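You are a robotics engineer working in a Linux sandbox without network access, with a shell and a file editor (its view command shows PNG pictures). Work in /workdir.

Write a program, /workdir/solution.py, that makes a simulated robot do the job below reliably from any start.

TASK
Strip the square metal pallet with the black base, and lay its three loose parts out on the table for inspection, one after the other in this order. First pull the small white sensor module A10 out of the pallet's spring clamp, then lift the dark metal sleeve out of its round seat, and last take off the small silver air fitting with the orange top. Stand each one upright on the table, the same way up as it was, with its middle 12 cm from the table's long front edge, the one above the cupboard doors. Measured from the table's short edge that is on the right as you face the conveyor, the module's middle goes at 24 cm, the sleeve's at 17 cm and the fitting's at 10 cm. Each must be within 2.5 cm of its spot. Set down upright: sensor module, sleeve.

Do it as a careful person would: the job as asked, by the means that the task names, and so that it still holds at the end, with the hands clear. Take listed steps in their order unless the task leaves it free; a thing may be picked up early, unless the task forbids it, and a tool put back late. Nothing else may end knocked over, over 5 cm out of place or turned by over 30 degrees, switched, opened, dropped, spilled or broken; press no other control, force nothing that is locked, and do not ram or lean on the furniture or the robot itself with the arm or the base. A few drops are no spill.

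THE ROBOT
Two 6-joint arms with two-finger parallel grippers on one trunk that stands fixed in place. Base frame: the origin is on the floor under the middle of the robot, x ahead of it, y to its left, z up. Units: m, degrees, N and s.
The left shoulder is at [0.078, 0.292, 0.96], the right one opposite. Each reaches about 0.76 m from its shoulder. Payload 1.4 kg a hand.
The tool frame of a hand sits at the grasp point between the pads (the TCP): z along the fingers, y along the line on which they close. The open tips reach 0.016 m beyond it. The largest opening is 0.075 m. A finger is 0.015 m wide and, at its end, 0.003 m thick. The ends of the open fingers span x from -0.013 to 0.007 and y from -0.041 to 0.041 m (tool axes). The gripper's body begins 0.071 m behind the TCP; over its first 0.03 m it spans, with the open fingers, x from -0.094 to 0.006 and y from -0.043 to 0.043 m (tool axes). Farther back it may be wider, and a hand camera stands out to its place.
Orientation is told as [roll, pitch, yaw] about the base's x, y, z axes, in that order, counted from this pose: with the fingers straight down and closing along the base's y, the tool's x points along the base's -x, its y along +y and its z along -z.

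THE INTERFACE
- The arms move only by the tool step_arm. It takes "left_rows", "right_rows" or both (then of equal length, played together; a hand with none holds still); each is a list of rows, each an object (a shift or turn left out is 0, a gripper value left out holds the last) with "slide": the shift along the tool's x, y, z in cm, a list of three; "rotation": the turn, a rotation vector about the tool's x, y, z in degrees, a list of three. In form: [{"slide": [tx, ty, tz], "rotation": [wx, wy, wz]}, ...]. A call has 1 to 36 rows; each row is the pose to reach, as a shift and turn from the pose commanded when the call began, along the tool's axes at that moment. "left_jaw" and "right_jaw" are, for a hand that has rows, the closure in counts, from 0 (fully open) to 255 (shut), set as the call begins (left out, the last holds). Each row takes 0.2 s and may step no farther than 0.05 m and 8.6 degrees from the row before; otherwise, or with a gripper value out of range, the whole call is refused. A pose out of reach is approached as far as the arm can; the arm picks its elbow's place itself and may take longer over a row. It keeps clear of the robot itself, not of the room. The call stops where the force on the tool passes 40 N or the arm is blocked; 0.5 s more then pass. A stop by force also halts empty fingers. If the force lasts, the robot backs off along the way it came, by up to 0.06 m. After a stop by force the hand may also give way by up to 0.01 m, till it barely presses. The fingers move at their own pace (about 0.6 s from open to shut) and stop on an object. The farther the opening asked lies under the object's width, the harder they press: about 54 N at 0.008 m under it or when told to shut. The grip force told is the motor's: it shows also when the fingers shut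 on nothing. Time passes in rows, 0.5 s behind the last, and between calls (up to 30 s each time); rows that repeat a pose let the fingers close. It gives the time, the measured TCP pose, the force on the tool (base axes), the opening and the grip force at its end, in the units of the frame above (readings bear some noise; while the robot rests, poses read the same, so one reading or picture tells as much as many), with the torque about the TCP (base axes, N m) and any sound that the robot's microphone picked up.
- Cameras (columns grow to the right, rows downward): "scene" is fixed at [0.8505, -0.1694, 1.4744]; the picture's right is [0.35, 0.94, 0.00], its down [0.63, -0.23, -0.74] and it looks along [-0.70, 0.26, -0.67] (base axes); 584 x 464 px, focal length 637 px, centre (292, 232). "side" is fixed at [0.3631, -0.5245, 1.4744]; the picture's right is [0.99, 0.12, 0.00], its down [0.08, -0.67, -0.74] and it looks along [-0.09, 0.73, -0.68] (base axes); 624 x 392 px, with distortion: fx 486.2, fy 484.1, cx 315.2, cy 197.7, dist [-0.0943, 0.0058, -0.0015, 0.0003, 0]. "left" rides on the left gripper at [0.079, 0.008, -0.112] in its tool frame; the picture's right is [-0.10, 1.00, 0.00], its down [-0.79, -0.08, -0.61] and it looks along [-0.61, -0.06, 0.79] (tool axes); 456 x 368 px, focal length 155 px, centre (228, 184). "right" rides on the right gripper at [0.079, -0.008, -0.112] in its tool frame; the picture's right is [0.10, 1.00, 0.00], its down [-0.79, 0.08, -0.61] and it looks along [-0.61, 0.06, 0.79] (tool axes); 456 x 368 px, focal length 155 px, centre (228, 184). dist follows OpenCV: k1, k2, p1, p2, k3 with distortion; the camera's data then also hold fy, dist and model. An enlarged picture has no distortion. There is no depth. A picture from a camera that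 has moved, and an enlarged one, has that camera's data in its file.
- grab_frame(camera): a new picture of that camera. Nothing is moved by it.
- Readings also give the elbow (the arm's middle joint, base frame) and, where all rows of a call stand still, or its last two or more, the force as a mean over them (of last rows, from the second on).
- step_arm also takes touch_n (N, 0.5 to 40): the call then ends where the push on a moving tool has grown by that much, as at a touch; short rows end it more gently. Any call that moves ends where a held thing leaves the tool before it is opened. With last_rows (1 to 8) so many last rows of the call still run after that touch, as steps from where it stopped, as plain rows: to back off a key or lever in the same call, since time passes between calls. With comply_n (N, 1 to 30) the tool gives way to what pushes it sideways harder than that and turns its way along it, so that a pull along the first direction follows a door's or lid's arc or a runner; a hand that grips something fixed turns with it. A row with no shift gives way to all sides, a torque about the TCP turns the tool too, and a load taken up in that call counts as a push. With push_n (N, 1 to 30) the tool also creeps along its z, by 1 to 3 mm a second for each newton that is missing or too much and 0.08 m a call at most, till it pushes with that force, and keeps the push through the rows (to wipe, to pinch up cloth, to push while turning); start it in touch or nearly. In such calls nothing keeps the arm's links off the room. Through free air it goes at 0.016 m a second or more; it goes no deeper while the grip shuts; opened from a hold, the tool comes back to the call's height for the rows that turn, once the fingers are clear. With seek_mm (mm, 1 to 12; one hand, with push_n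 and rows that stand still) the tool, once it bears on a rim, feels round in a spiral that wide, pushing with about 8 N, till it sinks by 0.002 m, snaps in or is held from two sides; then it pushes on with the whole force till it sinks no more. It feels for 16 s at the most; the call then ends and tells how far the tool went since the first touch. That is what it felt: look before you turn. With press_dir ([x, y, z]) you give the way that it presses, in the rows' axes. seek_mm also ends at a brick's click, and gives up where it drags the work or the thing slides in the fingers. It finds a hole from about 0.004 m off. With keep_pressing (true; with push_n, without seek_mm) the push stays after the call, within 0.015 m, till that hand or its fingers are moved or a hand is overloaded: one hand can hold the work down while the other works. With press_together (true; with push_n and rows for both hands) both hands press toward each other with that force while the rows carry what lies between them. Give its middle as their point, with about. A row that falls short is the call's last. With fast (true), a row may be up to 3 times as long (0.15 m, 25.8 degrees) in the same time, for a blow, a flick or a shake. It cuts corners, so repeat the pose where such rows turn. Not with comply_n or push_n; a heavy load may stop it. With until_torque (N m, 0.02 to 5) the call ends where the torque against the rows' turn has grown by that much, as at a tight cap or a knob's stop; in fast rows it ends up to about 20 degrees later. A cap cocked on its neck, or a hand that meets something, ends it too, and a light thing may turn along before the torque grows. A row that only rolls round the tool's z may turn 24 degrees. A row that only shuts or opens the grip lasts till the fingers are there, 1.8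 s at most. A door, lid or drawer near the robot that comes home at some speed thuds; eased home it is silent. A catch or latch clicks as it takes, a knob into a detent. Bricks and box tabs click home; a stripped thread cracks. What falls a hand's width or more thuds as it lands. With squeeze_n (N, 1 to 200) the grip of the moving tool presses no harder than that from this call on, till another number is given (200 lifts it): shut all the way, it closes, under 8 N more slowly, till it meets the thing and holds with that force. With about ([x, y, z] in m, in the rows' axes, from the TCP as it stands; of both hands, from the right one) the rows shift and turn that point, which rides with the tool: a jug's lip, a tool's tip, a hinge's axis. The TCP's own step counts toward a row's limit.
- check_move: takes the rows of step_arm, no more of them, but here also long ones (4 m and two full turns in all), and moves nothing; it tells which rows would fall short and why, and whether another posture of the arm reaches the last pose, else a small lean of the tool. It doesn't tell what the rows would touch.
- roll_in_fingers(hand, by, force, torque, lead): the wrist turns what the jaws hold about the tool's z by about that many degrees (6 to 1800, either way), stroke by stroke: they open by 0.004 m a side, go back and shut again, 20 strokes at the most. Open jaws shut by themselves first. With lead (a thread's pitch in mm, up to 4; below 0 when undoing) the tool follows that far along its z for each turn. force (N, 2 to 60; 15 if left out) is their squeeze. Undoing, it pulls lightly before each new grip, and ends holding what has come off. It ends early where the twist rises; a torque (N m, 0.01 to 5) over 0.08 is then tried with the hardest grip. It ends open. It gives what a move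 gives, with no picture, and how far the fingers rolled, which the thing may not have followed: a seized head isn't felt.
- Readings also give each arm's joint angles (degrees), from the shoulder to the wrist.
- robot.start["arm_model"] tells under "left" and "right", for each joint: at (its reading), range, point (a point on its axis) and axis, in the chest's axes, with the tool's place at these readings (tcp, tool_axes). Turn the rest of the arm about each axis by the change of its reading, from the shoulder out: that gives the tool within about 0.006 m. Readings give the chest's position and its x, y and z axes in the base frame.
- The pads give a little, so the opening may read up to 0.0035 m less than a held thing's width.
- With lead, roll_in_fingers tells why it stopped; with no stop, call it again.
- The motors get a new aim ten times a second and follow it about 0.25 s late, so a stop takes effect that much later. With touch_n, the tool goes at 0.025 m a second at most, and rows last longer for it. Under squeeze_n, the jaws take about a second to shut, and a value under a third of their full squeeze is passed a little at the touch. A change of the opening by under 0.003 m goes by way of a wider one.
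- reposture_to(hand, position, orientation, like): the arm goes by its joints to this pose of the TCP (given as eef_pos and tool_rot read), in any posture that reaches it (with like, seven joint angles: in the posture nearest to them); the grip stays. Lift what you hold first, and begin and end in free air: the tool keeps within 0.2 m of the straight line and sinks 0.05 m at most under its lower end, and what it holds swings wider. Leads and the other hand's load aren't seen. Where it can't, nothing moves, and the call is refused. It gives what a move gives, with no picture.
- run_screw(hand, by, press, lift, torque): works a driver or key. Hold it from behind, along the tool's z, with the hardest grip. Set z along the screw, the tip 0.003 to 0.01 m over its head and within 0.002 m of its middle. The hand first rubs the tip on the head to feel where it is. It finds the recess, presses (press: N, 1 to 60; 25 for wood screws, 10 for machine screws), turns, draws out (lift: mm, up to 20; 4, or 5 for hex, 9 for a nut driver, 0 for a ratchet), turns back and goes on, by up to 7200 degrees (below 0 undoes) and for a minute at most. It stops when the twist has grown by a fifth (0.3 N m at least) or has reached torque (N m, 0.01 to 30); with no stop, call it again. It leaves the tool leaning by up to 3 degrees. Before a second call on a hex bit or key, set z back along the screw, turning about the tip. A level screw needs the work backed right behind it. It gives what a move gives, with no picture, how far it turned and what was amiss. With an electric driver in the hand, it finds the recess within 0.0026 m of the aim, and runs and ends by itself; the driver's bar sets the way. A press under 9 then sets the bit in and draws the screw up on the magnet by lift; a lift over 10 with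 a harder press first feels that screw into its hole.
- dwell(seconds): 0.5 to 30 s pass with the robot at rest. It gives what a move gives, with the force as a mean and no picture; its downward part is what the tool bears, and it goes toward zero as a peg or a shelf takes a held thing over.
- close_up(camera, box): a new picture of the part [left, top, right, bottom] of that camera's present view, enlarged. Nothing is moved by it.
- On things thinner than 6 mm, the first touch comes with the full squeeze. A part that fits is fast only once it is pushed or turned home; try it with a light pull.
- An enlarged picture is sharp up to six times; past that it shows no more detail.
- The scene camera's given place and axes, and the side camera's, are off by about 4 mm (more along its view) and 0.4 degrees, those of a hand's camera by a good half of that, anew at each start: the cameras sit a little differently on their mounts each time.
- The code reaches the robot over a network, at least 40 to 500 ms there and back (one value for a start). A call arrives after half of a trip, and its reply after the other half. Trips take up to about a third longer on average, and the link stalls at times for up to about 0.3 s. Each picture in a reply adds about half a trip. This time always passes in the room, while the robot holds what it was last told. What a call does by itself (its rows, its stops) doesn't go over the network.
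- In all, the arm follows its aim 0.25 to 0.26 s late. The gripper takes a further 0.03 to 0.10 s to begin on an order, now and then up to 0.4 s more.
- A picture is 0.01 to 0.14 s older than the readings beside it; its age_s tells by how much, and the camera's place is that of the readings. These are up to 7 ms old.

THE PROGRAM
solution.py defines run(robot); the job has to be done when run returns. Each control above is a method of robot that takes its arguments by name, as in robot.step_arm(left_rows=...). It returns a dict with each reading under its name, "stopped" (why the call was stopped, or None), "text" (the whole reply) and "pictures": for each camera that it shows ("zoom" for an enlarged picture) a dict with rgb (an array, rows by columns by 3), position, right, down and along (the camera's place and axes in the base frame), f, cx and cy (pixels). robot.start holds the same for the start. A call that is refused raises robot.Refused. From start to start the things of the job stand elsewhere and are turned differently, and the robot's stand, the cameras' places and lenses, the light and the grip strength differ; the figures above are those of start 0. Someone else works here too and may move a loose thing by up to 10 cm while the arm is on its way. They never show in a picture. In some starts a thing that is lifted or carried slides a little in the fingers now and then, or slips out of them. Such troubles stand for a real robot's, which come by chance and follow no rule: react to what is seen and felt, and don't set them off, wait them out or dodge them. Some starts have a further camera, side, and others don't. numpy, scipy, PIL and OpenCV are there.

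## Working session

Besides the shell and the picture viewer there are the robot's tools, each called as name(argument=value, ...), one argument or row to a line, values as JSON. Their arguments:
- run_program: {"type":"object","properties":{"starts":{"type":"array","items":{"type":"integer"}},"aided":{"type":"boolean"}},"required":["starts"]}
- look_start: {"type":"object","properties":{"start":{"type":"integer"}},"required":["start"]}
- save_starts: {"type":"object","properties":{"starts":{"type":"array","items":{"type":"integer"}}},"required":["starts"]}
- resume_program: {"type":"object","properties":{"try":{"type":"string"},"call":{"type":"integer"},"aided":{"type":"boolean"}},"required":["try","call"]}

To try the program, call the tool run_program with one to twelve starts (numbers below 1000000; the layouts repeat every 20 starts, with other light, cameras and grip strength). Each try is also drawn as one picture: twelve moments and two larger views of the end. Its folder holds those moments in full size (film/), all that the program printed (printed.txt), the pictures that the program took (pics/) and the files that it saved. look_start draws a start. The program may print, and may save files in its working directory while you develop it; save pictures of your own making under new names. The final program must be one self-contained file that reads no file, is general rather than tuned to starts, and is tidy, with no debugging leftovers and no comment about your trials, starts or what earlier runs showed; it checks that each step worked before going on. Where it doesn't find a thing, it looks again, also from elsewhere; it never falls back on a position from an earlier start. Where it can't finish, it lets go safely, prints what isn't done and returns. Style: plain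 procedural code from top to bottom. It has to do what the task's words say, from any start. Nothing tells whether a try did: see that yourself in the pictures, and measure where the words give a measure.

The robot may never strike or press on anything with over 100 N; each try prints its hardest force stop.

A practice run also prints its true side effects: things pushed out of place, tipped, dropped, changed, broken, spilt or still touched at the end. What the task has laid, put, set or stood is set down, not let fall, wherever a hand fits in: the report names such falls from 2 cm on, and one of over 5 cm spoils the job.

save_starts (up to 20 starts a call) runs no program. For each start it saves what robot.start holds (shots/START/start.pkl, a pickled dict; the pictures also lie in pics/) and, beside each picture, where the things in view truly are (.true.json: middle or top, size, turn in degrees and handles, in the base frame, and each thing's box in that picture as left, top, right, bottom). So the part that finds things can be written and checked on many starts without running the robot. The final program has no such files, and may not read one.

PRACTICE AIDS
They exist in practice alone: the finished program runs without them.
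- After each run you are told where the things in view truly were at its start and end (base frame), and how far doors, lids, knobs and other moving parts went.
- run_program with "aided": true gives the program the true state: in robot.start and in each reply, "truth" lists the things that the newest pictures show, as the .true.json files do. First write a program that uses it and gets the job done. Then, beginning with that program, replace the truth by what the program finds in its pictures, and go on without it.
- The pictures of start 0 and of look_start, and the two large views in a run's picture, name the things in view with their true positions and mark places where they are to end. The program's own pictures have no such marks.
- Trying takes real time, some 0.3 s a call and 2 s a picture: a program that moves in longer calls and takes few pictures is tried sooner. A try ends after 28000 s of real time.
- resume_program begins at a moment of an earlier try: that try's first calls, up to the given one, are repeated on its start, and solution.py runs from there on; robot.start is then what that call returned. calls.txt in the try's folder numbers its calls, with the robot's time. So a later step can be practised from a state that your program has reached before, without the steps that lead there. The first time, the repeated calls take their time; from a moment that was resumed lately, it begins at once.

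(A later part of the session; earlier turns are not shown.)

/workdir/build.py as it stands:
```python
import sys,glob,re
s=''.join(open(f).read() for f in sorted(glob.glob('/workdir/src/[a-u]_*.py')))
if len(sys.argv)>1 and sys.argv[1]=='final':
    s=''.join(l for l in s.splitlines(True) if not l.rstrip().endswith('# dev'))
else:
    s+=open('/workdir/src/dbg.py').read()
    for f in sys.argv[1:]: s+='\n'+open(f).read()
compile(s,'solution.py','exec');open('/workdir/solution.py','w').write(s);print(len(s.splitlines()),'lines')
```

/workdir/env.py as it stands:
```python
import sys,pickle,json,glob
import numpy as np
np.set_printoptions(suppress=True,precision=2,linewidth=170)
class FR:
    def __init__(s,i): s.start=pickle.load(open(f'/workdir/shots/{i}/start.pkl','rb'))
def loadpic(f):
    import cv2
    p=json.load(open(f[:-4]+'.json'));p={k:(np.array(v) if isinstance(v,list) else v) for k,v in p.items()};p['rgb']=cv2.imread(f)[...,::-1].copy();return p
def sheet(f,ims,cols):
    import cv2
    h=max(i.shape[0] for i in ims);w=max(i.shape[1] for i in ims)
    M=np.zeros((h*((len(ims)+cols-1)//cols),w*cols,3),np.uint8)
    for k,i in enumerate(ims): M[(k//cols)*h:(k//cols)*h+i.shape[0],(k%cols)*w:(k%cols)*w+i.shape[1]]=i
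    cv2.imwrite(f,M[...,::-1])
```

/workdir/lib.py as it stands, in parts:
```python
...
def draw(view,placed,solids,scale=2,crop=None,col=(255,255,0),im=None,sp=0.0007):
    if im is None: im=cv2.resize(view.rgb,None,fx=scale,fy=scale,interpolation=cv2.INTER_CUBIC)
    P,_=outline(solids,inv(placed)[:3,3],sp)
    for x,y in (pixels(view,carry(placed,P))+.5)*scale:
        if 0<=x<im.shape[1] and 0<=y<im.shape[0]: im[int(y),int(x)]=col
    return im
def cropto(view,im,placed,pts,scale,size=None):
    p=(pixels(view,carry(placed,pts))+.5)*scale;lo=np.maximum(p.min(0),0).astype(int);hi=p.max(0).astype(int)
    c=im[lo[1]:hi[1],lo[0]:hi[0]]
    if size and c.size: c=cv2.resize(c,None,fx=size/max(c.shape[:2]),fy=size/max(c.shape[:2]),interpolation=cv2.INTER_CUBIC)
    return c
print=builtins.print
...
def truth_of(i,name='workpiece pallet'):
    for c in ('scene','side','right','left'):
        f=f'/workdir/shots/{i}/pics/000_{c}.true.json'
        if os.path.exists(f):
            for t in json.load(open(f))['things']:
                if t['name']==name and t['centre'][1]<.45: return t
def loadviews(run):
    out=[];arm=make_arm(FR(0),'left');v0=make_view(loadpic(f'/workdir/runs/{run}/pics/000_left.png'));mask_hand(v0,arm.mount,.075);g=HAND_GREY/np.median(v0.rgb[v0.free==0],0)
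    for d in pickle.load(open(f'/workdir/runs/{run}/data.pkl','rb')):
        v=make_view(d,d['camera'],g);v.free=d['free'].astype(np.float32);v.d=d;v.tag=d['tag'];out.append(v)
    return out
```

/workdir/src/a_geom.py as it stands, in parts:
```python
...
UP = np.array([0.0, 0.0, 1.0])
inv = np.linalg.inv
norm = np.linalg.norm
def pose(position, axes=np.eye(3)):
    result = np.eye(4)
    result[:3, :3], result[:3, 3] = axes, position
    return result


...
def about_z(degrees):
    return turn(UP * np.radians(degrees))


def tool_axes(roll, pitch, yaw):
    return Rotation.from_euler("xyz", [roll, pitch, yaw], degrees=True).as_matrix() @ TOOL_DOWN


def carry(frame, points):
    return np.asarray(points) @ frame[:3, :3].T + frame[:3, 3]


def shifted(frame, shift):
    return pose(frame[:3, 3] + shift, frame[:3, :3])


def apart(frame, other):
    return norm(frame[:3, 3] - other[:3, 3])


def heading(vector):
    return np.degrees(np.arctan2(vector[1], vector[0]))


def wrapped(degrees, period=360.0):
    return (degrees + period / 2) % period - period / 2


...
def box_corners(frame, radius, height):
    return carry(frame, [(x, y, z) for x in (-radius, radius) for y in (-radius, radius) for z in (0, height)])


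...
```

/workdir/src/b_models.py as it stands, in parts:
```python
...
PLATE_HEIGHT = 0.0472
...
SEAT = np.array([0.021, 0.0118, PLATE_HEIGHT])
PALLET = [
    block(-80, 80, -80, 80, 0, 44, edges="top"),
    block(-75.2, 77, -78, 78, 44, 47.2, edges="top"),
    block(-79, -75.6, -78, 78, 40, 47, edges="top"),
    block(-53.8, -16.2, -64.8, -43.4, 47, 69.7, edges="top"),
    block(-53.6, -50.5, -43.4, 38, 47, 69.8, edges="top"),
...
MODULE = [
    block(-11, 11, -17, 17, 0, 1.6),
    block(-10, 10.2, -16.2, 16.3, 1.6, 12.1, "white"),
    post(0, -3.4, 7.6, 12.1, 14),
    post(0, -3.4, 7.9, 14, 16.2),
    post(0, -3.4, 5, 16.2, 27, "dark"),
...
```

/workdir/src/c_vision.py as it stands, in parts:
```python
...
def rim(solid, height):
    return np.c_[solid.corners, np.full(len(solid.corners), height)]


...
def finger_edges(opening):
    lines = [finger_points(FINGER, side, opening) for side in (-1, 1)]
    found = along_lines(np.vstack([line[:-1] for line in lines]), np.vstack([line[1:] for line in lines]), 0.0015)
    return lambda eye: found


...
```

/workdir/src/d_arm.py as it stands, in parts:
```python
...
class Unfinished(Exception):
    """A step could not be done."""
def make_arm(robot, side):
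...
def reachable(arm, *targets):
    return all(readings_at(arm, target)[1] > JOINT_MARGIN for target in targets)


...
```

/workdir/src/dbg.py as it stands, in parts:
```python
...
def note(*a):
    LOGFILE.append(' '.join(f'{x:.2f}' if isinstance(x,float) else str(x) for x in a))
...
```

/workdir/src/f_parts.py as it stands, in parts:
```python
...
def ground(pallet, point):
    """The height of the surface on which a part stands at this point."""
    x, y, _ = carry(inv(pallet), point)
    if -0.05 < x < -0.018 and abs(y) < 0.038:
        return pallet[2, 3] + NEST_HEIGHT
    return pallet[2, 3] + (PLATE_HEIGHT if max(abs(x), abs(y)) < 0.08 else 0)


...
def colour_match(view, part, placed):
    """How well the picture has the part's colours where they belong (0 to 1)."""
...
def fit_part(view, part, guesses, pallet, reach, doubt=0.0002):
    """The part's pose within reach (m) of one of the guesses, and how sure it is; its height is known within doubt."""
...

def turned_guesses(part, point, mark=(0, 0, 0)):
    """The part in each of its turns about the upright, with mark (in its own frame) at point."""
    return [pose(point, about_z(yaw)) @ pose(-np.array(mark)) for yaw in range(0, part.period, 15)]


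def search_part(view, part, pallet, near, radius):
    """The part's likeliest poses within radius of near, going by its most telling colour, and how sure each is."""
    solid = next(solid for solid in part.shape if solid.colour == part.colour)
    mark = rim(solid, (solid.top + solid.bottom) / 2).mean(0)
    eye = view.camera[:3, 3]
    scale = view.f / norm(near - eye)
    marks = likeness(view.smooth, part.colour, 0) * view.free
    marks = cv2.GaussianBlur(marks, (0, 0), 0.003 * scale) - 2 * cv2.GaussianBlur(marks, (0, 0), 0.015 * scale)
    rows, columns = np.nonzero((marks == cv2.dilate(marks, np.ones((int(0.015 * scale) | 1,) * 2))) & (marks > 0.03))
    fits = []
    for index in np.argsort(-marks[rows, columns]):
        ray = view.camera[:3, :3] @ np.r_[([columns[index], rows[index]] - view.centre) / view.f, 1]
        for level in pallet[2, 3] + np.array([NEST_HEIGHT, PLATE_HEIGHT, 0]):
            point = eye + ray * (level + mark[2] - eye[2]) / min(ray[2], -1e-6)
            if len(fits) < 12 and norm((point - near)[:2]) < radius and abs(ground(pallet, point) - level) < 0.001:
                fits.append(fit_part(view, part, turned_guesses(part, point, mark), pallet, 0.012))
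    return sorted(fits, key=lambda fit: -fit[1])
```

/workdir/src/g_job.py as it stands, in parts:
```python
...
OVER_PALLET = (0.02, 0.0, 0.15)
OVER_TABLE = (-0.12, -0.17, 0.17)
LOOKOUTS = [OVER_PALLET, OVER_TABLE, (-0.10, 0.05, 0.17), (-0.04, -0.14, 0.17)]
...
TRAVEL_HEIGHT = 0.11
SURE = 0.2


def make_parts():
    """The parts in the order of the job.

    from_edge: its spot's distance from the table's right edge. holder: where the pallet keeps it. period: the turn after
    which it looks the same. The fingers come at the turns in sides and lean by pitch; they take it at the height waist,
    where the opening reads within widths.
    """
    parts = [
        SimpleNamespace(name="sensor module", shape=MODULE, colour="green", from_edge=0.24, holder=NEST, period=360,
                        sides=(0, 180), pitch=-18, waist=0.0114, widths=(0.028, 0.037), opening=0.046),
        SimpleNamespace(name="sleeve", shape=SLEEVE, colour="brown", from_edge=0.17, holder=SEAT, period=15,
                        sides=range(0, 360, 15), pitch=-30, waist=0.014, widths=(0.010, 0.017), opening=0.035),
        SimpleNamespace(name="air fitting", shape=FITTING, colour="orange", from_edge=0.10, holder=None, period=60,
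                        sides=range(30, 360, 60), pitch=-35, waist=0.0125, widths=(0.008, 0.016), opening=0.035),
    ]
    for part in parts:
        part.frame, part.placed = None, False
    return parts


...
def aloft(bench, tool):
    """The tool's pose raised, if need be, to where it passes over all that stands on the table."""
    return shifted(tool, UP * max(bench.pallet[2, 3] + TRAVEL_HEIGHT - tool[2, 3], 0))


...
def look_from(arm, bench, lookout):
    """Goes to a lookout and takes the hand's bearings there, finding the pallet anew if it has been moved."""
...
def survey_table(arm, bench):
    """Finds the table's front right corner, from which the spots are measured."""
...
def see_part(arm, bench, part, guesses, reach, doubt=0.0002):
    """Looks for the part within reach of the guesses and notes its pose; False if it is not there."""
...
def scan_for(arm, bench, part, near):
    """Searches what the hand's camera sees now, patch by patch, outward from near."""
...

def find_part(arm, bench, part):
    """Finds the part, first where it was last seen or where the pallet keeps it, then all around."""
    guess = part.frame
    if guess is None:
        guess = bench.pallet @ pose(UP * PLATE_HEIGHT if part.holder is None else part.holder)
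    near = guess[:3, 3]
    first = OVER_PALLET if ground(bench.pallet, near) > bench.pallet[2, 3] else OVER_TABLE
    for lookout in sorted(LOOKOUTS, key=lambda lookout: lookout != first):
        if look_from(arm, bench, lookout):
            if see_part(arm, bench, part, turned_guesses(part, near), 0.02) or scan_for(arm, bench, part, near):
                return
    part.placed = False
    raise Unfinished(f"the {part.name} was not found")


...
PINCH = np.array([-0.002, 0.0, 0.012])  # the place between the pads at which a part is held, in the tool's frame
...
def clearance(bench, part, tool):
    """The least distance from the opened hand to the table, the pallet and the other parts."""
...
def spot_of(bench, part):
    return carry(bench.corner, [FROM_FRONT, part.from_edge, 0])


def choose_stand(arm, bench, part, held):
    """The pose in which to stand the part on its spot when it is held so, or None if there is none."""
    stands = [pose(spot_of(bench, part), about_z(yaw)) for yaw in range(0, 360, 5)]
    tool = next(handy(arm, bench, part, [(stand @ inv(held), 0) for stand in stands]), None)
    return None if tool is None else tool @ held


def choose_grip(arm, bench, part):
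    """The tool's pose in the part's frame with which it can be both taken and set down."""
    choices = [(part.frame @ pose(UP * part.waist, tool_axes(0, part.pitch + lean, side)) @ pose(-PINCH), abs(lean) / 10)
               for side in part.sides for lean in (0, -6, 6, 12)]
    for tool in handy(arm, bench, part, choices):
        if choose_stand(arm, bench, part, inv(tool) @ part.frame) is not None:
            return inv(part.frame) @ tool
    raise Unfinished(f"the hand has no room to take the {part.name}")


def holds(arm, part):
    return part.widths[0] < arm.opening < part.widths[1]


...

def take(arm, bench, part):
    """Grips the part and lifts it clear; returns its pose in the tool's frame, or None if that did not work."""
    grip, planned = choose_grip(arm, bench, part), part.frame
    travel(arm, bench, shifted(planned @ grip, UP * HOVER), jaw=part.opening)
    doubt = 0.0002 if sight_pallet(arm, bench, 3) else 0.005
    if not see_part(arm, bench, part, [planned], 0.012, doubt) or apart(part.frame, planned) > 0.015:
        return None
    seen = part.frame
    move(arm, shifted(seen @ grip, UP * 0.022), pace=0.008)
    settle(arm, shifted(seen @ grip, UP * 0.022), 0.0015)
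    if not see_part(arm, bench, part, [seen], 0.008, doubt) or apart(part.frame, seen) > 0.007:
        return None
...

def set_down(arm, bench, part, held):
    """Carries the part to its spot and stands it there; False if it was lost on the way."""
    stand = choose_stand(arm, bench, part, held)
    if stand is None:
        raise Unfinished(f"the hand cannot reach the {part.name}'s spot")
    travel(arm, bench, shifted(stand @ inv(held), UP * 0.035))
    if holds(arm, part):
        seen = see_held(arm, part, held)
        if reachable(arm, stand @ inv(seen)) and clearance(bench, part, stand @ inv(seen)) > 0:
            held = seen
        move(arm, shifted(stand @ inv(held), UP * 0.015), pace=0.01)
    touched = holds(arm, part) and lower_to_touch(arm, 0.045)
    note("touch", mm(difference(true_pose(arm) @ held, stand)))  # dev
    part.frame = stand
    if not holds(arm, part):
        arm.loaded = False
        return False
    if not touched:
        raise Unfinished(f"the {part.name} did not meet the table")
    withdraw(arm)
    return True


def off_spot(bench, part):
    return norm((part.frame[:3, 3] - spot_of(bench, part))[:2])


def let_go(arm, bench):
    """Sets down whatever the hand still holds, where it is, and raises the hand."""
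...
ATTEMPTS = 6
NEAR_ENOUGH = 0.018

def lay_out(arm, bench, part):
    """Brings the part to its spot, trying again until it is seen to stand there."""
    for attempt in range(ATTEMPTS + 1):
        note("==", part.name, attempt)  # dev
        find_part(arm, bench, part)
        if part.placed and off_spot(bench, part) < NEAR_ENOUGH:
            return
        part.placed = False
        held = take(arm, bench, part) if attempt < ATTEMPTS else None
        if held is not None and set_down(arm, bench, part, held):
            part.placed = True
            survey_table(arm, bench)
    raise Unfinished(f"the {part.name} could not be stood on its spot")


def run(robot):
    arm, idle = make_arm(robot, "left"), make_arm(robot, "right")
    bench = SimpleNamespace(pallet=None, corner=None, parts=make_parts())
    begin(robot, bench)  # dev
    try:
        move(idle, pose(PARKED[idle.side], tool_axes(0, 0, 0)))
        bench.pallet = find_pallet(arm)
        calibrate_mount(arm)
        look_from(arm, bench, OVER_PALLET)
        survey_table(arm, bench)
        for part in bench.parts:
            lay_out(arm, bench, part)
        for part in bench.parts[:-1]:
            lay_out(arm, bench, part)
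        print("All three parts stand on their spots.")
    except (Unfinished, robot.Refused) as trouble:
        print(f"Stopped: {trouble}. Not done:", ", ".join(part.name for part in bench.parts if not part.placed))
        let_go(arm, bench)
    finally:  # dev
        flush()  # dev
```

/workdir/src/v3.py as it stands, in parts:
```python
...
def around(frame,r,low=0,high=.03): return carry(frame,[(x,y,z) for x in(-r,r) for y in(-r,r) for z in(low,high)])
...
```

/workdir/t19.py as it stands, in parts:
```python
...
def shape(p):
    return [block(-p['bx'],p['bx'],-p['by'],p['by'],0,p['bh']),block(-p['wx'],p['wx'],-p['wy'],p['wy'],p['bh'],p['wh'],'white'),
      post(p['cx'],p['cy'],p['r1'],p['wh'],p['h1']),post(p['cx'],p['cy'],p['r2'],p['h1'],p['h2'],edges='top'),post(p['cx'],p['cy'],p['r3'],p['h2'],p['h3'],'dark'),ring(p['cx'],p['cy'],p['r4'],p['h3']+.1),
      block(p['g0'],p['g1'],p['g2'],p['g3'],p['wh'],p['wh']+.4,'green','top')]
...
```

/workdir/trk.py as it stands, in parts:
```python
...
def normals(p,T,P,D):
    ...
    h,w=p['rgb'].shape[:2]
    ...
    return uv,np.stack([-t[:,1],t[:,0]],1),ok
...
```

```bash
cd /workdir && cat > t22.py <<'EOF'
from lib import *
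parts={p.name:p for p in make_parts()};p=parts['sensor module'];ims=[]
for run in ('013_start37','013_start41','013_start46'):
    v=[v for v in loadviews(run) if v.tag=='see' and v.d['part']==p.name][3];f=v.d['frame']
    fr,q=fit_part(v,p,turned_guesses(p,f[:3,3]),v.d['pallet'],.02);pl=inv(v.camera)@fr
    print(q,colour_match(v,p,pl),v.f)
    raw=cv2.resize(v.rgb,None,fx=4,fy=4,interpolation=cv2.INTER_CUBIC)
    for im in (raw,draw(v,pl,MODULE,4,sp=.0003)): ims.append(cropto(v,im,pl,box_corners(np.eye(4),.018,.025),4,520))
sheet('v1.png',ims[::2]+ims[1::2],3)
EOF
rm -f v1.png; python t22.py
```

```text
0.26120272 0.9493336 927.5
0.2929631 0.9246481 927.5
0.31915326797824817 1.0 917.5
```

View /workdir/v1.png

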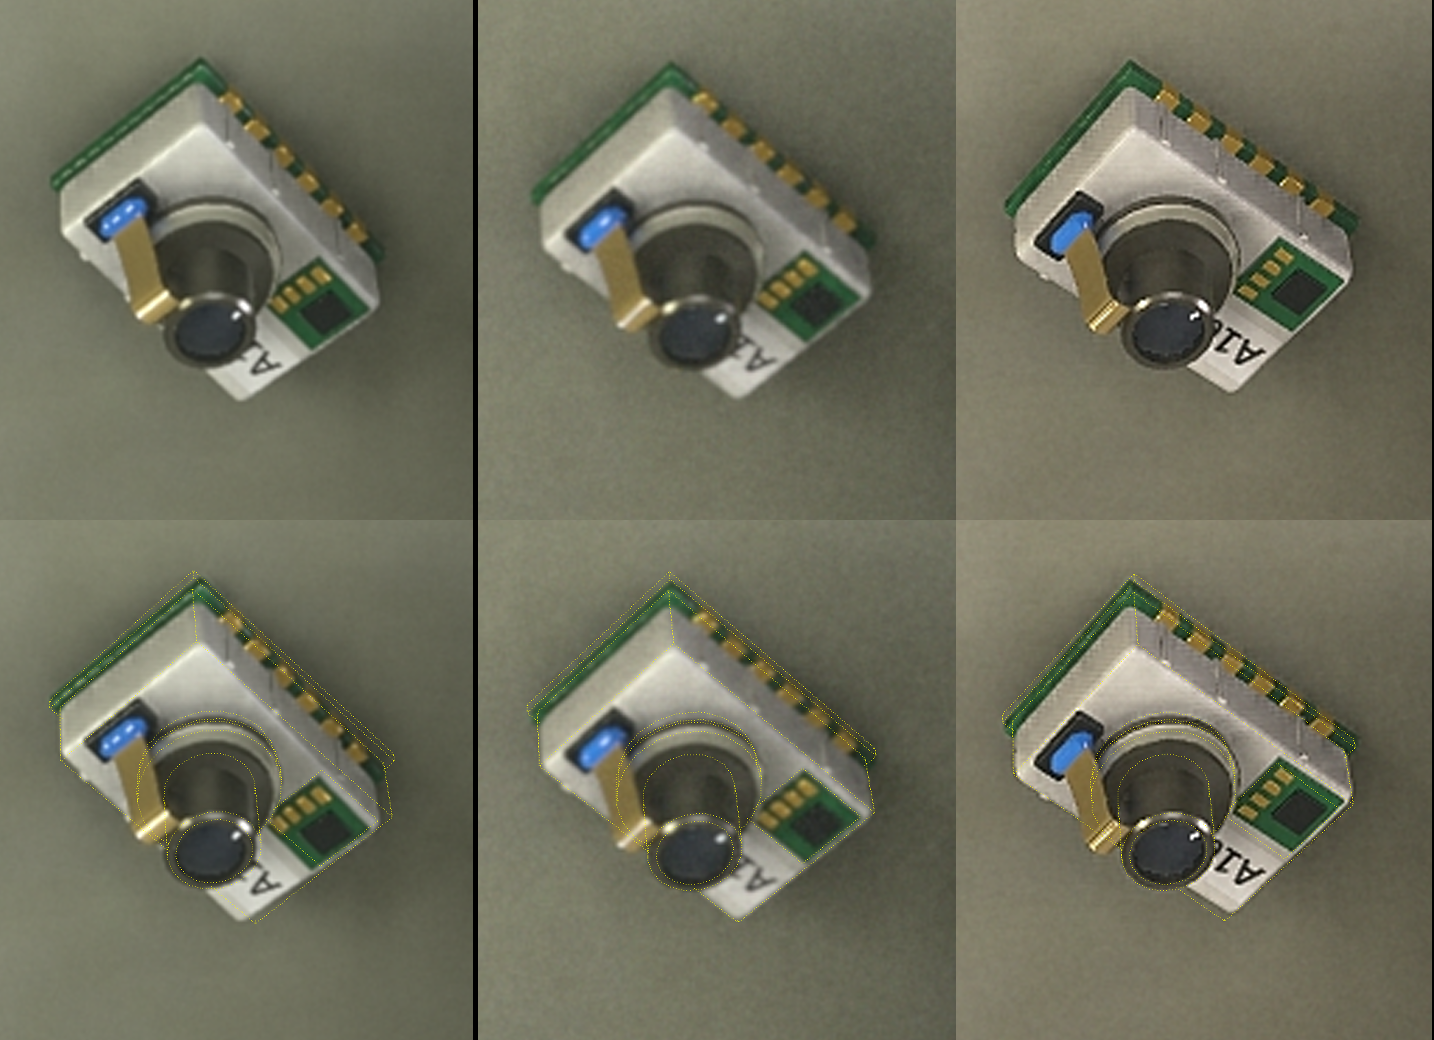

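```bash
cd /workdir && python - <<'EOF'
p='src/f_parts.py';s=open(p).read()
s=s.replace('''def turned_guesses(part, point, mark=(0, 0, 0)):
    """The part in each of its turns about the upright, with mark (in its own frame) at point."""
    return [pose(point, about_z(yaw)) @ pose(-np.array(mark)) for yaw in range(0, part.period, 15)]''','''def turned_guesses(part, frame, mark=(0, 0, 0)):
    """The part in each of its turns about frame's z, with mark (in its own frame) at frame's origin."""
    return [frame @ pose(0, about_z(yaw)) @ pose(-np.array(mark)) for yaw in range(0, part.period, 15)]''')
s=s.replace("turned_guesses(part, point, mark)","turned_guesses(part, pose(point), mark)")
open(p,'w').write(s)
p='src/g_job.py';s=open(p).read()
s=s.replace("turned_guesses(part, near), 0.02)","turned_guesses(part, guess), 0.02)").replace("SURE = 0.2\n","SURE = 0.17\n")
open(p,'w').write(s)
EOF
cat > t23.py <<'EOF'
from lib import *
i=int(sys.argv[1]);k=int(sys.argv[2])
t=truth_of(i);arm=make_arm(FR(i),'left');P=pose([*t['centre'][:2],.8]);rng=np.random.default_rng(0)
bench=SimpleNamespace(pallet=P,corner=shifted(P,[-.17,-.37,0]),parts=make_parts())
for p in bench.parts[:k]: p.frame=pose(spot_of(bench,p))
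if k==1: bench.parts[2].frame=P@pose([.05,.05,PLATE_HEIGHT])
p=bench.parts[k];home=[.05,.05] if k==2 else SEAT[:2]
for x in np.arange(.15,-.071,-.01):
    row=''
    for y in np.arange(.15,-.091,-.01):
        if np.hypot(x-home[0],y-home[1])>.103: row+='   ';continue
        pt=carry(P,[x,y,0]);z=ground(P,pt);p.frame=pose([*pt[:2],z],about_z(rng.uniform(0,60)))
        pts=carry(inv(P)@p.frame,np.vstack([rim(s,s.top) for s in p.shape]+[rim(p.shape[0],.001)]))
        if min((pts@s.normals.T-s.offsets).max(1).min() for s in PALLET)<0 or (x>.095 and z<.81): row+='  #';continue
        try:
            g=choose_grip(arm,bench,p);row+=f'{min(clearance(bench,p,p.frame@g)*1000,9):3.0f}'
        except Unfinished: row+='  X'
    print(f'{x:5.2f}',row)
EOF
(python t23.py 10 2 > o1.txt &  python t23.py 10 1 > o2.txt; wait); cat o1.txt o2.txt
```

```text
 0.15                           #  #  #  #  #                                    
 0.14                  #  #  #  #  #  #  #  #  #  #  #                           
 0.13               #  #  #  #  #  #  #  #  #  #  #  #  #                        
 0.12            #  #  #  #  #  #  #  #  #  #  #  #  #  #  #                     
 0.11         #  #  #  #  #  #  #  #  #  #  #  #  #  #  #  #  #                  
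 0.10      #  #  #  #  #  #  #  #  #  #  #  #  #  #  #  #  #  #  #               
 0.09      5  5  4  5  4  X  X  X  X  X  X  X  X  X  X  X  X  X  X               
 0.08      5  5  5  5  2  X  5  5  5  5  5  5  5  5  5  5  5  5  5               
 0.07   5  5  5  5  5  4  X  4  4  5  5  5  5  5  5  5  5  5  5  5  5            
 0.06   5  5  5  5  5  4  3  5  5  5  5  4  5  5  5  5  5  5  5  5  5            
 0.05   5  5  5  5  5  5  X  5  5  5  5  4  5  5  5  5  5  5  1  5  4            
 0.04   5  5  5  5  5  4  3  5  5  5  5  4  5  5  5  5  5  5  2  4  4            
 0.03   5  5  5  3  5  1  X  5  4  5  5  5  4  #  #  #  4  5  1  #  #            
 0.02      5  5  2  5  1  X  5  5  5  1  3  1  #  #  #  2  2  4  #               
 0.01      5  5  5  5  4  3  #  #  #  #  X  2  #  #  X  X  1  2  #               
-0.00      5  5  5  2  4  X  1  #  #  #  X  X  1  X  X  X  X  X  #               
-0.01         5  5  5  3  2  #  #  #  #  #  #  #  #  #  #  #  #                  
-0.02            5  5  3  3  #  #  #  #  #  #  #  #  #  #  #                     
-0.03               5  4  X  #  #  #  #  #  1  1  2  2  3                        
-0.04                  5  2  #  #  #  #  #  1  1  2  X                           
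-0.05                           #  #  #  #  #                                    
-0.06                                                                            
-0.07                                                                            
 0.15                                                                            
 0.14                                                                            
 0.13                                                                            
 0.12                                    #  #  #  #  #  #                        
 0.11                              #  #  #  #  #  #  #  #  #  #  #               
 0.10                           #  #  #  #  #  #  #  #  #  #  #  #  #            
 0.09                        3  4  X  X  X  X  X  X  X  X  X  X  X  X  X         
 0.08                     4  7  5  7  7  7  7  7  7  7  7  7  7  7  7  7  7      
 0.07                  1  1  4  5  6  7  7  7  7  7  7  7  7  7  7  7  7  7      
 0.06                  1  2  5  6  5  6  6  7  6  6  7  7  7  7  7  7  7  7  #   
 0.05               7  2  2  5  3  4  7  3  3  5  7  7  7  7  6  6  6  7  7  #   
 0.04               4  1  1  7  5  5  7  3  2  3  5  7  7  7  4  3  6  7  7  #   
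 0.03               7  1  X  6  3  7  7  2  2  #  #  #  5  5  3  3  6  4  5  #  X
 0.02               7  1  2  2  3  7  6  5  #  #  #  #  2  3  3  4  6  1  4  #  X
 0.01               5  1  1  #  #  #  #  1  1  #  #  #  4  4  1  3  5  1  1  #  X
-0.00               7  2  1  #  #  #  #  1  2  1  X  1  X  X  X  1  2  1  1  #   
-0.01               7  1  X  #  #  #  #  #  #  #  #  #  #  #  #  #  #  #  2  #   
-0.02                  1  2  #  #  #  #  #  #  #  #  #  #  #  #  #  #  #  #  #   
-0.03                  1  1  #  #  #  #  #  3  3  3  4  5  3  X  #  #  #  #      
-0.04                     1  #  #  #  #  #  2  2  3  1  1  1  1  #  #  #  #      
-0.05                        #  #  #  #  #  #  #  #  #  #  #  #  #  #  #         
-0.06                           #  #  #  #  #  #  #  #  #  #  #  #  #            
-0.07                              4  6  4  4  6  6  4  4  4  5                  
```

```bash
cd /workdir && python - <<'EOF'
p='src/g_job.py';s=open(p).read()
s=s.replace('''    choices = [(part.frame @ pose(UP * part.waist, tool_axes(0, part.pitch + lean, side)) @ pose(-PINCH), abs(lean) / 10)
               for side in part.sides for lean in (0, -6, 6, 12)]
''','''    choices = [(part.frame @ pose(UP * (part.waist + rise), tool_axes(0, part.pitch + lean, side + skew)) @ pose(-PINCH),
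                abs(lean) / 8 + abs(skew) / 4 + 600 * rise)
               for side in part.sides for lean in (0, -8, 8, 16) for skew in (0, -15, 15) for rise in (0, 0.004)]
''')
s=s.replace("sides=range(0, 360, 15), pitch=-30","sides=range(0, 360, 30), pitch=-30").replace("opening=0.035","opening=0.03")
open(p,'w').write(s)
EOF
time (python t23.py 10 2 > o1.txt &  python t23.py 10 1 > o2.txt; wait); cat o1.txt o2.txt | grep -v "^ 0.1[0-5]"
```

```text
 0.09      5  5  5  5  5  4  X  X  X  X  X  X  X  X  X  X  X  X  X               
 0.08      5  5  5  5  2  1  5  5  5  5  5  5  5  5  5  5  5  5  5               
 0.07   5  5  5  5  5  4  1  4  4  5  5  5  5  5  5  5  5  5  5  5  5            
 0.06   5  5  5  5  5  5  3  5  5  5  4  4  5  5  5  5  5  5  5  5  5            
 0.05   5  5  5  5  5  5  1  5  5  5  5  4  5  5  5  5  5  5  3  1  4            
 0.04   5  5  5  2  5  5  3  5  5  5  5  5  4  4  5  5  5  5  3  2  4            
 0.03   5  5  5  4  5  2  1  5  1  5  5  5  4  #  #  #  4  5  1  #  #            
 0.02      5  5  3  5  2  4  5  3  4  1  4  1  #  #  #  3  3  5  #               
 0.01      5  5  5  5  3  4  #  #  #  #  2  4  #  #  2  1  1  4  #               
-0.00      5  5  5  3  5  1  2  #  #  #  X  1  X  X  X  X  X  X  #               
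-0.01         5  5  5  4  3  #  #  #  #  #  #  #  #  #  #  #  #                  
-0.02            5  5  2  3  #  #  #  #  #  #  #  #  #  #  #                     
-0.03               5  5  2  #  #  #  #  #  1  2  1  2  4                        
-0.04                  5  2  #  #  #  #  #  1  1  1  1                           
-0.05                           #  #  #  #  #                                    
-0.06                                                                            
-0.07                                                                            
 0.09                        6  2  X  X  X  X  X  X  X  X  X  X  X  X  X         
 0.08                     7  7  4  7  7  7  7  7  7  7  7  7  7  7  7  7  7      
 0.07                  1  2  6  4  7  6  6  7  7  7  7  7  7  7  7  7  7  7      
 0.06                  4  3  7  3  7  6  5  5  2  7  7  7  7  7  7  7  7  7  #   
 0.05               5  3  3  7  6  2  6  4  5  6  7  7  7  7  4  6  6  7  7  #   
 0.04               7  3  2  7  5  3  6  5  2  2  7  7  7  7  4  1  6  7  7  #   
 0.03               4  1  2  2  6  7  6  2  2  #  #  #  4  6  4  1  6  3  6  #  X
 0.02               4  3  3  6  4  5  7  6  #  #  #  #  2  4  2  1  6  3  3  #  X
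 0.01               7  1  1  #  #  #  #  1  3  #  #  #  4  5  1  2  5  3  2  #  X
-0.00               7  1  2  #  #  #  #  1  2  X  1  1  X  X  2  1  1  3  1  #   
-0.01               7  1  1  #  #  #  #  #  #  #  #  #  #  #  #  #  #  #  2  #   
-0.02                  4  3  #  #  #  #  #  #  #  #  #  #  #  #  #  #  #  #  #   
-0.03                  3  2  #  #  #  #  #  3  3  4  5  3  4  1  #  #  #  #      
-0.04                     3  #  #  #  #  #  3  2  2  2  1  1  1  #  #  #  #      
-0.05                        #  #  #  #  #  #  #  #  #  #  #  #  #  #  #         
-0.06                           #  #  #  #  #  #  #  #  #  #  #  #  #            
-0.07                              5  7  5  4  6  6  7  4  3  3                  
real	1m32.823s
user	2m52.918s
sys	0m0.124s
```

```bash
cd /workdir && python - <<'EOF'
p='src/g_job.py';s=open(p).read()
a=s.index("def find_part(");b=s.index("def holds(")
s=s[:a]+'''def expected(bench, part):
    """Where the part was last seen, or else where the pallet keeps it."""
    return bench.pallet @ pose(part.holder) if part.frame is None else part.frame


def look_for(arm, bench, part):
    """Looks for the part from where the hand is, first where it is expected and then all around."""
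    guess = expected(bench, part)
    return see_part(arm, bench, part, turned_guesses(part, guess), 0.02) or scan_for(arm, bench, part, guess[:3, 3])


def find_part(arm, bench, part):
    """Goes from lookout to lookout until the part is seen standing somewhere."""
    first = OVER_PALLET if expected(bench, part)[2, 3] > bench.pallet[2, 3] + 0.02 else OVER_TABLE
    for lookout in sorted(LOOKOUTS, key=lambda lookout: lookout != first):
        if look_from(arm, bench, lookout) and look_for(arm, bench, part):
            return
    part.placed = False
    raise Unfinished(f"the {part.name} was not found standing anywhere")


# ---------------------------------------------------------------- planning a grip

PINCH = np.array([-0.002, 0.0, 0.012])  # the place between the pads at which a part is held, in the tool's frame
HOVER = 0.045
HAND_CORNERS = np.array([(x, y, -0.071) for x in (-0.094, -0.045, 0.006) for y in (-0.043, 0, 0.043)]
                        + [(0.1, y, -0.1) for y in (-0.02, 0.03)])
# Places, counted from the table's corner, where a part can be stood for a while to take a better grip on it.
RESTS = [(0.06, 0.29, 0), (0.06, 0.20, 0), (0.06, 0.48, 0)]


def clearance(bench, part, tool):
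    """The least distance from the opened hand to the table, the pallet and the other parts."""
    points = carry(tool, np.vstack([finger_edges(part.opening)(None)[0], HAND_CORNERS]))
    things = [(bench.pallet, PALLET)]
    things += [(other.frame, other.shape) for other in bench.parts if other is not part and other.frame is not None]
    gaps = [(carry(inv(frame), points) @ solid.normals.T - solid.offsets).max(1).min()
            for frame, shape in things for solid in shape]
    return min(*gaps, points[:, 2].min() - bench.pallet[2, 3])


def handy(arm, bench, part, choices, widest_swing):
    """Of (tool pose, cost) choices, those with room and in reach; first the cheap ones that point away from the shoulder."""
    rated = []
    for tool, cost in choices:
        swing = wrapped(heading(tool[:3, 1]) - 90 - heading(tool[:3, 3] - arm.points[0]))
        room = clearance(bench, part, tool) if abs(swing) < widest_swing else 0
        if room > 0.0005:
            rated.append((tool, cost + (swing / 30) ** 2 + 1500 * max(0.004 - room, 0)))
    for tool, _ in sorted(rated, key=lambda choice: choice[1]):
        if reachable(arm, tool, shifted(tool, UP * HOVER), aloft(bench, tool)):
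            yield tool


def plan_grip(arm, bench, part):
    """The tool's pose in the part's frame for taking it, and the pose to stand it in: on its spot or, failing that, a rest."""
    choices = [(part.frame @ pose(UP * (part.waist + rise), tool_axes(0, part.pitch + lean, side + skew)) @ pose(-PINCH),
                abs(lean) / 8 + abs(skew) / 4 + 600 * rise)
               for side in part.sides for lean in (0, -8, 8, 16, 26, 36) for skew in (0, -15, 15) for rise in (0, 0.004)]
    for places in ([part.spot], RESTS):
        stands = [bench.corner @ pose(place, about_z(yaw)) for place in places for yaw in range(0, 360, 10)]
        for tool in handy(arm, bench, part, choices, 110):
            grip = inv(part.frame) @ tool
            for end in handy(arm, bench, part, [(stand @ grip, 0) for stand in stands], 35):
                return grip, end @ inv(grip)
    raise Unfinished(f"the hand has no room to take the {part.name}")


# ---------------------------------------------------------------- taking and setting down

SQUEEZE = 30


'''+s[b:]
s=s.replace('''def take(arm, bench, part):''','''def take(arm, bench, part, grip):''').replace('''    grip, planned = choose_grip(arm, bench, part), part.frame
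''','''    planned = part.frame
''')
s=s.replace('''def set_down(arm, bench, part, held):
    """Carries the part to its spot and stands it there; False if it was lost on the way."""
    stand = choose_stand(arm, bench, part, held)
    if stand is None:
        raise Unfinished(f"the hand cannot reach the {part.name}'s spot")
''','''def set_down(arm, bench, part, held, stand):
    """Carries the part to the pose stand and leaves it there; False if it was lost on the way."""
''')
s=s.replace('''def off_spot(bench, part):
    return norm((part.frame[:3, 3] - spot_of(bench, part))[:2])


''','')
a=s.index("def lay_out(");b=s.index("def run(")
s=s[:a]+'''def lay_out(arm, bench, part):
    """Brings the part to its spot, trying again until it is seen to stand there."""
    for attempt in range(ATTEMPTS + 1):
        note("==", part.name, attempt)  # dev
        find_part(arm, bench, part)
        part.placed = part.placed and apart(part.frame, bench.corner @ pose(part.spot)) < NEAR_ENOUGH
        if part.placed or attempt == ATTEMPTS:
            break
        for other in bench.parts:
            if other is not part and apart(expected(bench, other), part.frame) < 0.1:
                look_for(arm, bench, other)
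        grip, stand = plan_grip(arm, bench, part)
        held = take(arm, bench, part, grip)
        part.placed = held is not None and set_down(arm, bench, part, held, stand)
        if part.placed:
            survey_table(arm, bench)
    if not part.placed:
        raise Unfinished(f"the {part.name} could not be stood on its spot")


'''+s[b:]
s=s.replace("from_edge=0.24","spot=(0.12, 0.24, 0)").replace("from_edge=0.17","spot=(0.12, 0.17, 0)").replace("from_edge=0.10, holder=None","spot=(0.12, 0.10, 0), holder=UP * PLATE_HEIGHT")
a=s.index('    from_edge: its spot');b=s.index('    parts = [')
s=s[:a]+'''    spot: its distances from the table's front edge and right edge. holder: where on the pallet to look for it first.
    period: the turn after which it looks the same. The fingers come at the turns in sides and lean by pitch; they take it
    at the height waist, where the opening reads within widths.
    """
'''+s[b:]
open(p,'w').write(s)
s=open('t23.py').read()
s=s.replace("p.frame=pose(spot_of(bench,p))","p.frame=bench.corner@pose(p.spot)").replace("g=choose_grip(arm,bench,p);row+=f'{min(clearance(bench,p,p.frame@g)*1000,9):3.0f}'","t0=time.time();g,st=plan_grip(arm,bench,p);TT.append(time.time()-t0);row+=(' r' if apart(st,bench.corner@pose(p.spot))>.01 else '  ')+f'{min(clearance(bench,p,p.frame@g)*1000,9):1.0f}'").replace("from lib import *","from lib import *\nimport time;TT=[]").replace("np.arange(.15,-.071,-.01)","np.arange(.09,-.041,-.01)")+"print(np.median(TT),max(TT))\n"
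open('t23.py','w').write(s)
EOF
time (python t23.py 10 2 > o1.txt &  python t23.py 10 1 > o2.txt; wait); cat o1.txt o2.txt
```

```text
 0.09      5  5  5  5  5  2 r2 r1  X  X  X  X  X  X  X  X  X  X  X               
 0.08      5  5  5  5  4 r5  #  #  #  #  #  #  #  #  #  #  #  #  #               
 0.07   5  5  5  5  5  5  3  5  4  5  5  5  5  5  5  5  5  5  5  5  5            
 0.06   5  5  5  5  5  5  4  5  5  5  4  4  5  5  5  5  5  5  5  5  5            
 0.05   5  5  5  5  2  4  4  5  5  5  4  4  4  3  5  5  5  5  3  5  5            
 0.04   5  5  5  5  5  5  4  4  5  5  5  5  4  5  5  5  5  5  5  2  4            
 0.03   5  5  5  5  5  5  3  5  4  5  5  5  4  #  #  #  3  3  3  #  #            
 0.02      5  5  5  5  4  2  2  5  5  3  3  5  #  #  #  4  3  4  #               
 0.01      5  5  5  5  5  3  3  #  #  #  2  1  #  #  #  2  2  5  #               
 0.00      5  5  5  5  3  3  #  #  #  #  X  2  X  X r1  X r2 r1  #               
-0.01         5  5  5  1  2  #  #  #  #  #  #  #  #  #  #  #  #                  
-0.02            5  5  4  4  #  #  #  #  #  #  #  #  #  #  #                     
-0.03               5  4  3  #  #  #  #  #  5  3  3  5  3                        
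-0.04                  4  3  #  #  #  #  #  3  3  2  3                           
0.18421030044555664 1.6964001655578613
 0.09                        7 r2  X  X  X  X  X  X  X  X  X  X  X  X  X         
 0.08                     2  #  #  #  #  #  #  #  #  #  #  #  #  #  #  #  #      
 0.07                  5  3  6  4  5  6  6  7  7  7  7  7  7  7  7  7  7  7      
 0.06                  4  3  5  5  6  6  6  7  7  7  7  7  7  7  7  7  7  7  #   
 0.05               7  5  2  6  6  4  7  3  4  5  7  7  7  7  6  7  7  7  7  #   
 0.04               7  3  3  6  5  5  7  2  5  4  7  7  6  7  5  6  6  7  7  #   
 0.03               7  5  3  7  5  7  5  6  5  #  #  #  4  7  4  4  6  4  6  #  X
 0.02               7  3  2  7  4  4  6  4  #  #  #  #  5  4  5  4  6  4  3  #  X
 0.01               4  3  1  #  #  #  #  2  3  #  #  #  4  4  4  4  6  4  3  #  X
 0.00               5  4  1  #  #  #  #  1  4  1 r1 r1  1 r1  3  1  2  4  3  #   
-0.01               7  5  3  #  #  #  #  #  #  #  #  #  #  #  #  #  #  #  2  #   
-0.02                  3  3  #  #  #  #  #  #  #  #  #  #  #  #  #  #  #  #  #   
-0.03                  3  3  #  #  #  #  #  3  3  3  6  4  5  3  #  #  #  #      
-0.04                     2  #  #  #  #  #  1  1  1  1  2  2  1  #  #  #  #      
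0.30467987060546875 1.476247787475586
real	1m3.496s
user	1m47.825s
sys	0m0.102s
```

```bash
cd /workdir && cat > x_move.py <<'EOF'
_lay_out=lay_out
def lay_out(arm,bench,part):
    k=int(abs(arm.robot.start['left_wrist_force'][0])*10+abs(arm.robot.start['right_wrist_force'][1])*10)%3
    where={'sensor module':[(-.13,.03,0),(.04,-.015,PLATE_HEIGHT),(-.0,-.16,0)],'sleeve':[(.045,.02,PLATE_HEIGHT),(.06,-.05,PLATE_HEIGHT),(.03,.125,0)],'air fitting':[(.003,-.02,PLATE_HEIGHT),(.05,.125,0),(.025,.07,PLATE_HEIGHT)]}[part.name][k]
    if not part.placed:
        find_part(arm,bench,part);grip,stand=plan_grip(arm,bench,part);old=part.frame;held=take(arm,bench,part,grip)
        note('STAGE',k,part.name,where)
        set_down(arm,bench,part,held,pose(carry(bench.pallet,where),old[:3,:3]));part.frame=old
    _lay_out(arm,bench,part)
EOF
python build.py x_move.py; python - <<'EOF'
import pickle
for i in range(12):
    s=pickle.load(open(f'/workdir/shots/{i}/start.pkl','rb'));print(i,int(abs(s['left_wrist_force'][0])*10+abs(s['right_wrist_force'][1])*10)%3,end='; ')
EOF
```

```text
1111 lines
0 0; 1 2; 2 1; 3 1; 4 0; 5 2; 6 2; 7 2; 8 1; 9 2; 10 1; 11 2; 
```

run_program(
  starts=[0,2,5],
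  aided=true,
)

```text
start 0: the program ran to its end; ended at 438 s after 318 calls; force stops 0; side effects: none; picture: runs/014_start0/film.png
truly, at the start (base frame, m): sensor module middle [0.43, 0.146, 0.872], turned -90.0 degrees; machine table front strip top [0.418, 0.9, 0.8], turned -90.0 degrees; worn lens sleeve middle [0.481, 0.162, 0.858], turned -90.0 degrees; air fitting middle [0.51, 0.2, 0.857], turned -90.0 degrees; nest jaw middle [0.44, 0.115, 0.852], slid to 0.0004 (shut 0.0, open 0.006); workpiece pallet middle [0.46, 0.15, 0.835], turned -90.0 degrees; start button middle [0.592, -0.075, 0.853], slid to -0.0 (shut 0.0, open 0.003); timer dial middle [0.594, 0.02, 0.859], turned to -60.0 degrees (shut -60.0, open 60.0); curing box middle [0.665, -0.025, 0.828], turned -90.0 degrees; emergency stop button middle [0.61, 0.328, 0.881], slid to 0.0 (shut 0.0, open 0.007); curing box lid middle [0.699, -0.025, 0.884], turned to -0.0 degrees (shut 0.0, open 105.0); feed button middle [0.594, 0.395, 0.855], slid to -0.0 (shut 0.0, open 0.003); green pass box middle [0.63, 0.225, 0.817], turned -88.0 degrees; red reject box middle [0.634, 0.125, 0.817], turned -93.0 degrees; curing box cord middle [0.721, -0.152, 0.823]; return button middle [0.594, 0.448, 0.855], slid to -0.0 (shut 0.0, open 0.003)
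truly, at the end (base frame, m): sensor module middle [0.406, 0.028, 0.814], turned -131.0 degrees; machine table front strip top [0.418, 0.9, 0.8], turned -90.0 degrees; worn lens sleeve middle [0.413, -0.044, 0.811], turned -139.0 degrees; air fitting middle [0.411, -0.117, 0.81], turned -111.0 degrees; nest jaw middle [0.44, 0.115, 0.852], slid to -0.0 (shut 0.0, open 0.006); workpiece pallet middle [0.46, 0.15, 0.835], turned -90.0 degrees; timer dial middle [0.594, 0.02, 0.859], turned to -60.0 degrees (shut -60.0, open 60.0); start button middle [0.592, -0.075, 0.853], slid to -0.0 (shut 0.0, open 0.003); curing box middle [0.665, -0.025, 0.828], turned -90.0 degrees; red reject box middle [0.634, 0.125, 0.817], turned -93.0 degrees; curing box lid middle [0.699, -0.025, 0.884], turned to -0.0 degrees (shut 0.0, open 105.0); green pass box middle [0.63, 0.225, 0.817], turned -88.0 degrees; curing box cord middle [0.721, -0.152, 0.823]
truly, parts that move: nest jaw slides from 0 (shut) to 6 (open) mm: 0.4 at the start, -0 to 0.6 on the way, -0 at the end; start button slides from 0 (shut) to 3 (open) mm: -0 at the start, -0 to -0 on the way, -0 at the end; timer dial turns from -60 (shut) to 60 (open) degrees: -60 at the start, -60 to -60 on the way, -60 at the end; emergency stop button slides from 0 (shut) to 7 (open) mm: 0 at the start, 0 to 0 on the way, 0 at the end; curing box lid turns from 0 (shut) to 105 (open) degrees: -0 at the start, -0 to -0 on the way, -0 at the end; feed button slides from 0 (shut) to 3 (open) mm: -0 at the start, -0 to -0 on the way, -0 at the end; return button slides from 0 (shut) to 3 (open) mm: -0 at the start, -0 to -0 on the way, -0 at the end; test button slides from 0 (shut) to 3 (open) mm: -0 at the start, -0 to -0 on the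 way, -0 at the end
All three parts stand on their spots.

start 2: the program ran to its end; ended at 278 s after 222 calls; force stops 0; side effects: none; picture: runs/014_start2/film.png
truly, at the start (base frame, m): sensor module middle [0.38, 0.096, 0.872], turned -90.0 degrees; machine table front strip top [0.368, 0.85, 0.8], turned -90.0 degrees; worn lens sleeve middle [0.431, 0.112, 0.858], turned -90.0 degrees; air fitting middle [0.46, 0.15, 0.857], turned -90.0 degrees; nest jaw middle [0.39, 0.065, 0.852], slid to 0.0004 (shut 0.0, open 0.006); workpiece pallet middle [0.41, 0.1, 0.835], turned -90.0 degrees; emergency stop button middle [0.56, 0.278, 0.881], slid to 0.0 (shut 0.0, open 0.007); start button middle [0.542, -0.125, 0.853], slid to -0.0 (shut 0.0, open 0.003); timer dial middle [0.544, -0.03, 0.859], turned to -60.0 degrees (shut -60.0, open 60.0); feed button middle [0.544, 0.345, 0.855], slid to -0.0 (shut 0.0, open 0.003); green pass box middle [0.58, 0.175, 0.817], turned -88.0 degrees; red reject box middle [0.584, 0.075, 0.817], turned -93.0 degrees; return button middle [0.544, 0.398, 0.855], slid to -0.0 (shut 0.0, open 0.003); main switch middle [0.65, 0.278, 0.862], turned to 90.0 degrees (shut 0.0, open 90.0); curing box middle [0.615, -0.075, 0.828], turned -90.0 degrees; nest switch middle [0.595, 0.4, 0.861], turned to 0.0 degrees (shut 0.0, open 90.0)
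truly, at the end (base frame, m): sensor module middle [0.358, -0.031, 0.814], turned -140.0 degrees; machine table front strip top [0.368, 0.85, 0.8], turned -90.0 degrees; worn lens sleeve middle [0.361, -0.106, 0.811], turned -110.0 degrees; air fitting middle [0.361, -0.176, 0.81], turned -120.0 degrees; nest jaw middle [0.39, 0.065, 0.852], slid to -0.0 (shut 0.0, open 0.006); workpiece pallet middle [0.41, 0.1, 0.835], turned -90.0 degrees; timer dial middle [0.544, -0.03, 0.859], turned to -60.0 degrees (shut -60.0, open 60.0); start button middle [0.542, -0.125, 0.853], slid to -0.0 (shut 0.0, open 0.003); curing box middle [0.615, -0.075, 0.828], turned -90.0 degrees; red reject box middle [0.584, 0.075, 0.817], turned -93.0 degrees; curing box lid middle [0.649, -0.075, 0.884], turned to -0.0 degrees (shut 0.0, open 105.0); green pass box middle [0.58, 0.175, 0.817], turned -88.0 degrees; curing box cord middle [0.671, -0.202, 0.823]
truly, parts that move: nest jaw slides from 0 (shut) to 6 (open) mm: 0.4 at the start, -0 to 0.6 on the way, -0 at the end; emergency stop button slides from 0 (shut) to 7 (open) mm: 0 at the start, 0 to 0 on the way, 0 at the end; start button slides from 0 (shut) to 3 (open) mm: -0 at the start, -0 to -0 on the way, -0 at the end; timer dial turns from -60 (shut) to 60 (open) degrees: -60 at the start, -60 to -60 on the way, -60 at the end; feed button slides from 0 (shut) to 3 (open) mm: -0 at the start, -0 to -0 on the way, -0 at the end; return button slides from 0 (shut) to 3 (open) mm: -0 at the start, -0 to -0 on the way, -0 at the end; main switch turns from 0 (shut) to 90 (open) degrees: 90 at the start, 90 to 90 on the way, 90 at the end; nest switch turns from 0 (shut) to 90 (open) degrees: 0 at the start, 0 to 0 on the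 way, 0 at the end
All three parts stand on their spots.

start 5: the program ran to its end; ended at 288 s after 224 calls; force stops 0; side effects: none; picture: runs/014_start5/film.png
truly, at the start (base frame, m): sensor module middle [0.38, 0.096, 0.872], turned -90.0 degrees; worn lens sleeve middle [0.431, 0.112, 0.858], turned -90.0 degrees; air fitting middle [0.46, 0.15, 0.857], turned -90.0 degrees; nest jaw middle [0.39, 0.065, 0.852], slid to 0.0004 (shut 0.0, open 0.006); workpiece pallet middle [0.41, 0.1, 0.835], turned -90.0 degrees; start button middle [0.542, -0.125, 0.853], slid to -0.0 (shut 0.0, open 0.003); timer dial middle [0.544, -0.03, 0.859], turned to -60.0 degrees (shut -60.0, open 60.0); emergency stop button middle [0.56, 0.278, 0.881], slid to 0.0 (shut 0.0, open 0.007); curing box middle [0.615, -0.075, 0.828], turned -90.0 degrees; green pass box middle [0.58, 0.175, 0.817], turned -88.0 degrees; curing box lid middle [0.649, -0.075, 0.884], turned to -0.0 degrees (shut 0.0, open 105.0); feed button middle [0.544, 0.345, 0.855], slid to -0.0 (shut 0.0, open 0.003); red reject box middle [0.584, 0.075, 0.817], turned -93.0 degrees; return button middle [0.544, 0.398, 0.855], slid to -0.0 (shut 0.0, open 0.003); curing box cord middle [0.671, -0.202, 0.823]; main switch middle [0.65, 0.278, 0.862], turned to 90.0 degrees (shut 0.0, open 90.0)
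truly, at the end (base frame, m): sensor module middle [0.36, -0.032, 0.814], turned -140.0 degrees; worn lens sleeve middle [0.363, -0.106, 0.811], turned -130.0 degrees; air fitting middle [0.36, -0.173, 0.81], turned -180.0 degrees; nest jaw middle [0.39, 0.065, 0.852], slid to -0.0 (shut 0.0, open 0.006); workpiece pallet middle [0.41, 0.1, 0.835], turned -90.0 degrees; timer dial middle [0.544, -0.03, 0.859], turned to -60.0 degrees (shut -60.0, open 60.0); start button middle [0.542, -0.125, 0.853], slid to -0.0 (shut 0.0, open 0.003); curing box middle [0.615, -0.075, 0.828], turned -90.0 degrees; red reject box middle [0.584, 0.075, 0.817], turned -93.0 degrees; curing box lid middle [0.649, -0.075, 0.884], turned to -0.0 degrees (shut 0.0, open 105.0); green pass box middle [0.58, 0.175, 0.817], turned -88.0 degrees; curing box cord middle [0.671, -0.202, 0.823]; emergency stop button middle [0.56, 0.278, 0.881], slid to 0.0 (shut 0.0, open 0.007)
truly, parts that move: nest jaw slides from 0 (shut) to 6 (open) mm: 0.4 at the start, -0 to 0.6 on the way, -0 at the end; start button slides from 0 (shut) to 3 (open) mm: -0 at the start, -0 to -0 on the way, -0 at the end; timer dial turns from -60 (shut) to 60 (open) degrees: -60 at the start, -60 to -60 on the way, -60 at the end; emergency stop button slides from 0 (shut) to 7 (open) mm: 0 at the start, 0 to 0 on the way, 0 at the end; curing box lid turns from 0 (shut) to 105 (open) degrees: -0 at the start, -0 to -0 on the way, -0 at the end; feed button slides from 0 (shut) to 3 (open) mm: -0 at the start, -0 to -0 on the way, -0 at the end; return button slides from 0 (shut) to 3 (open) mm: -0 at the start, -0 to -0 on the way, -0 at the end; main switch turns from 0 (shut) to 90 (open) degrees: 90 at the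 start, 90 to 90 on the way, 90 at the end
All three parts stand on their spots.
```

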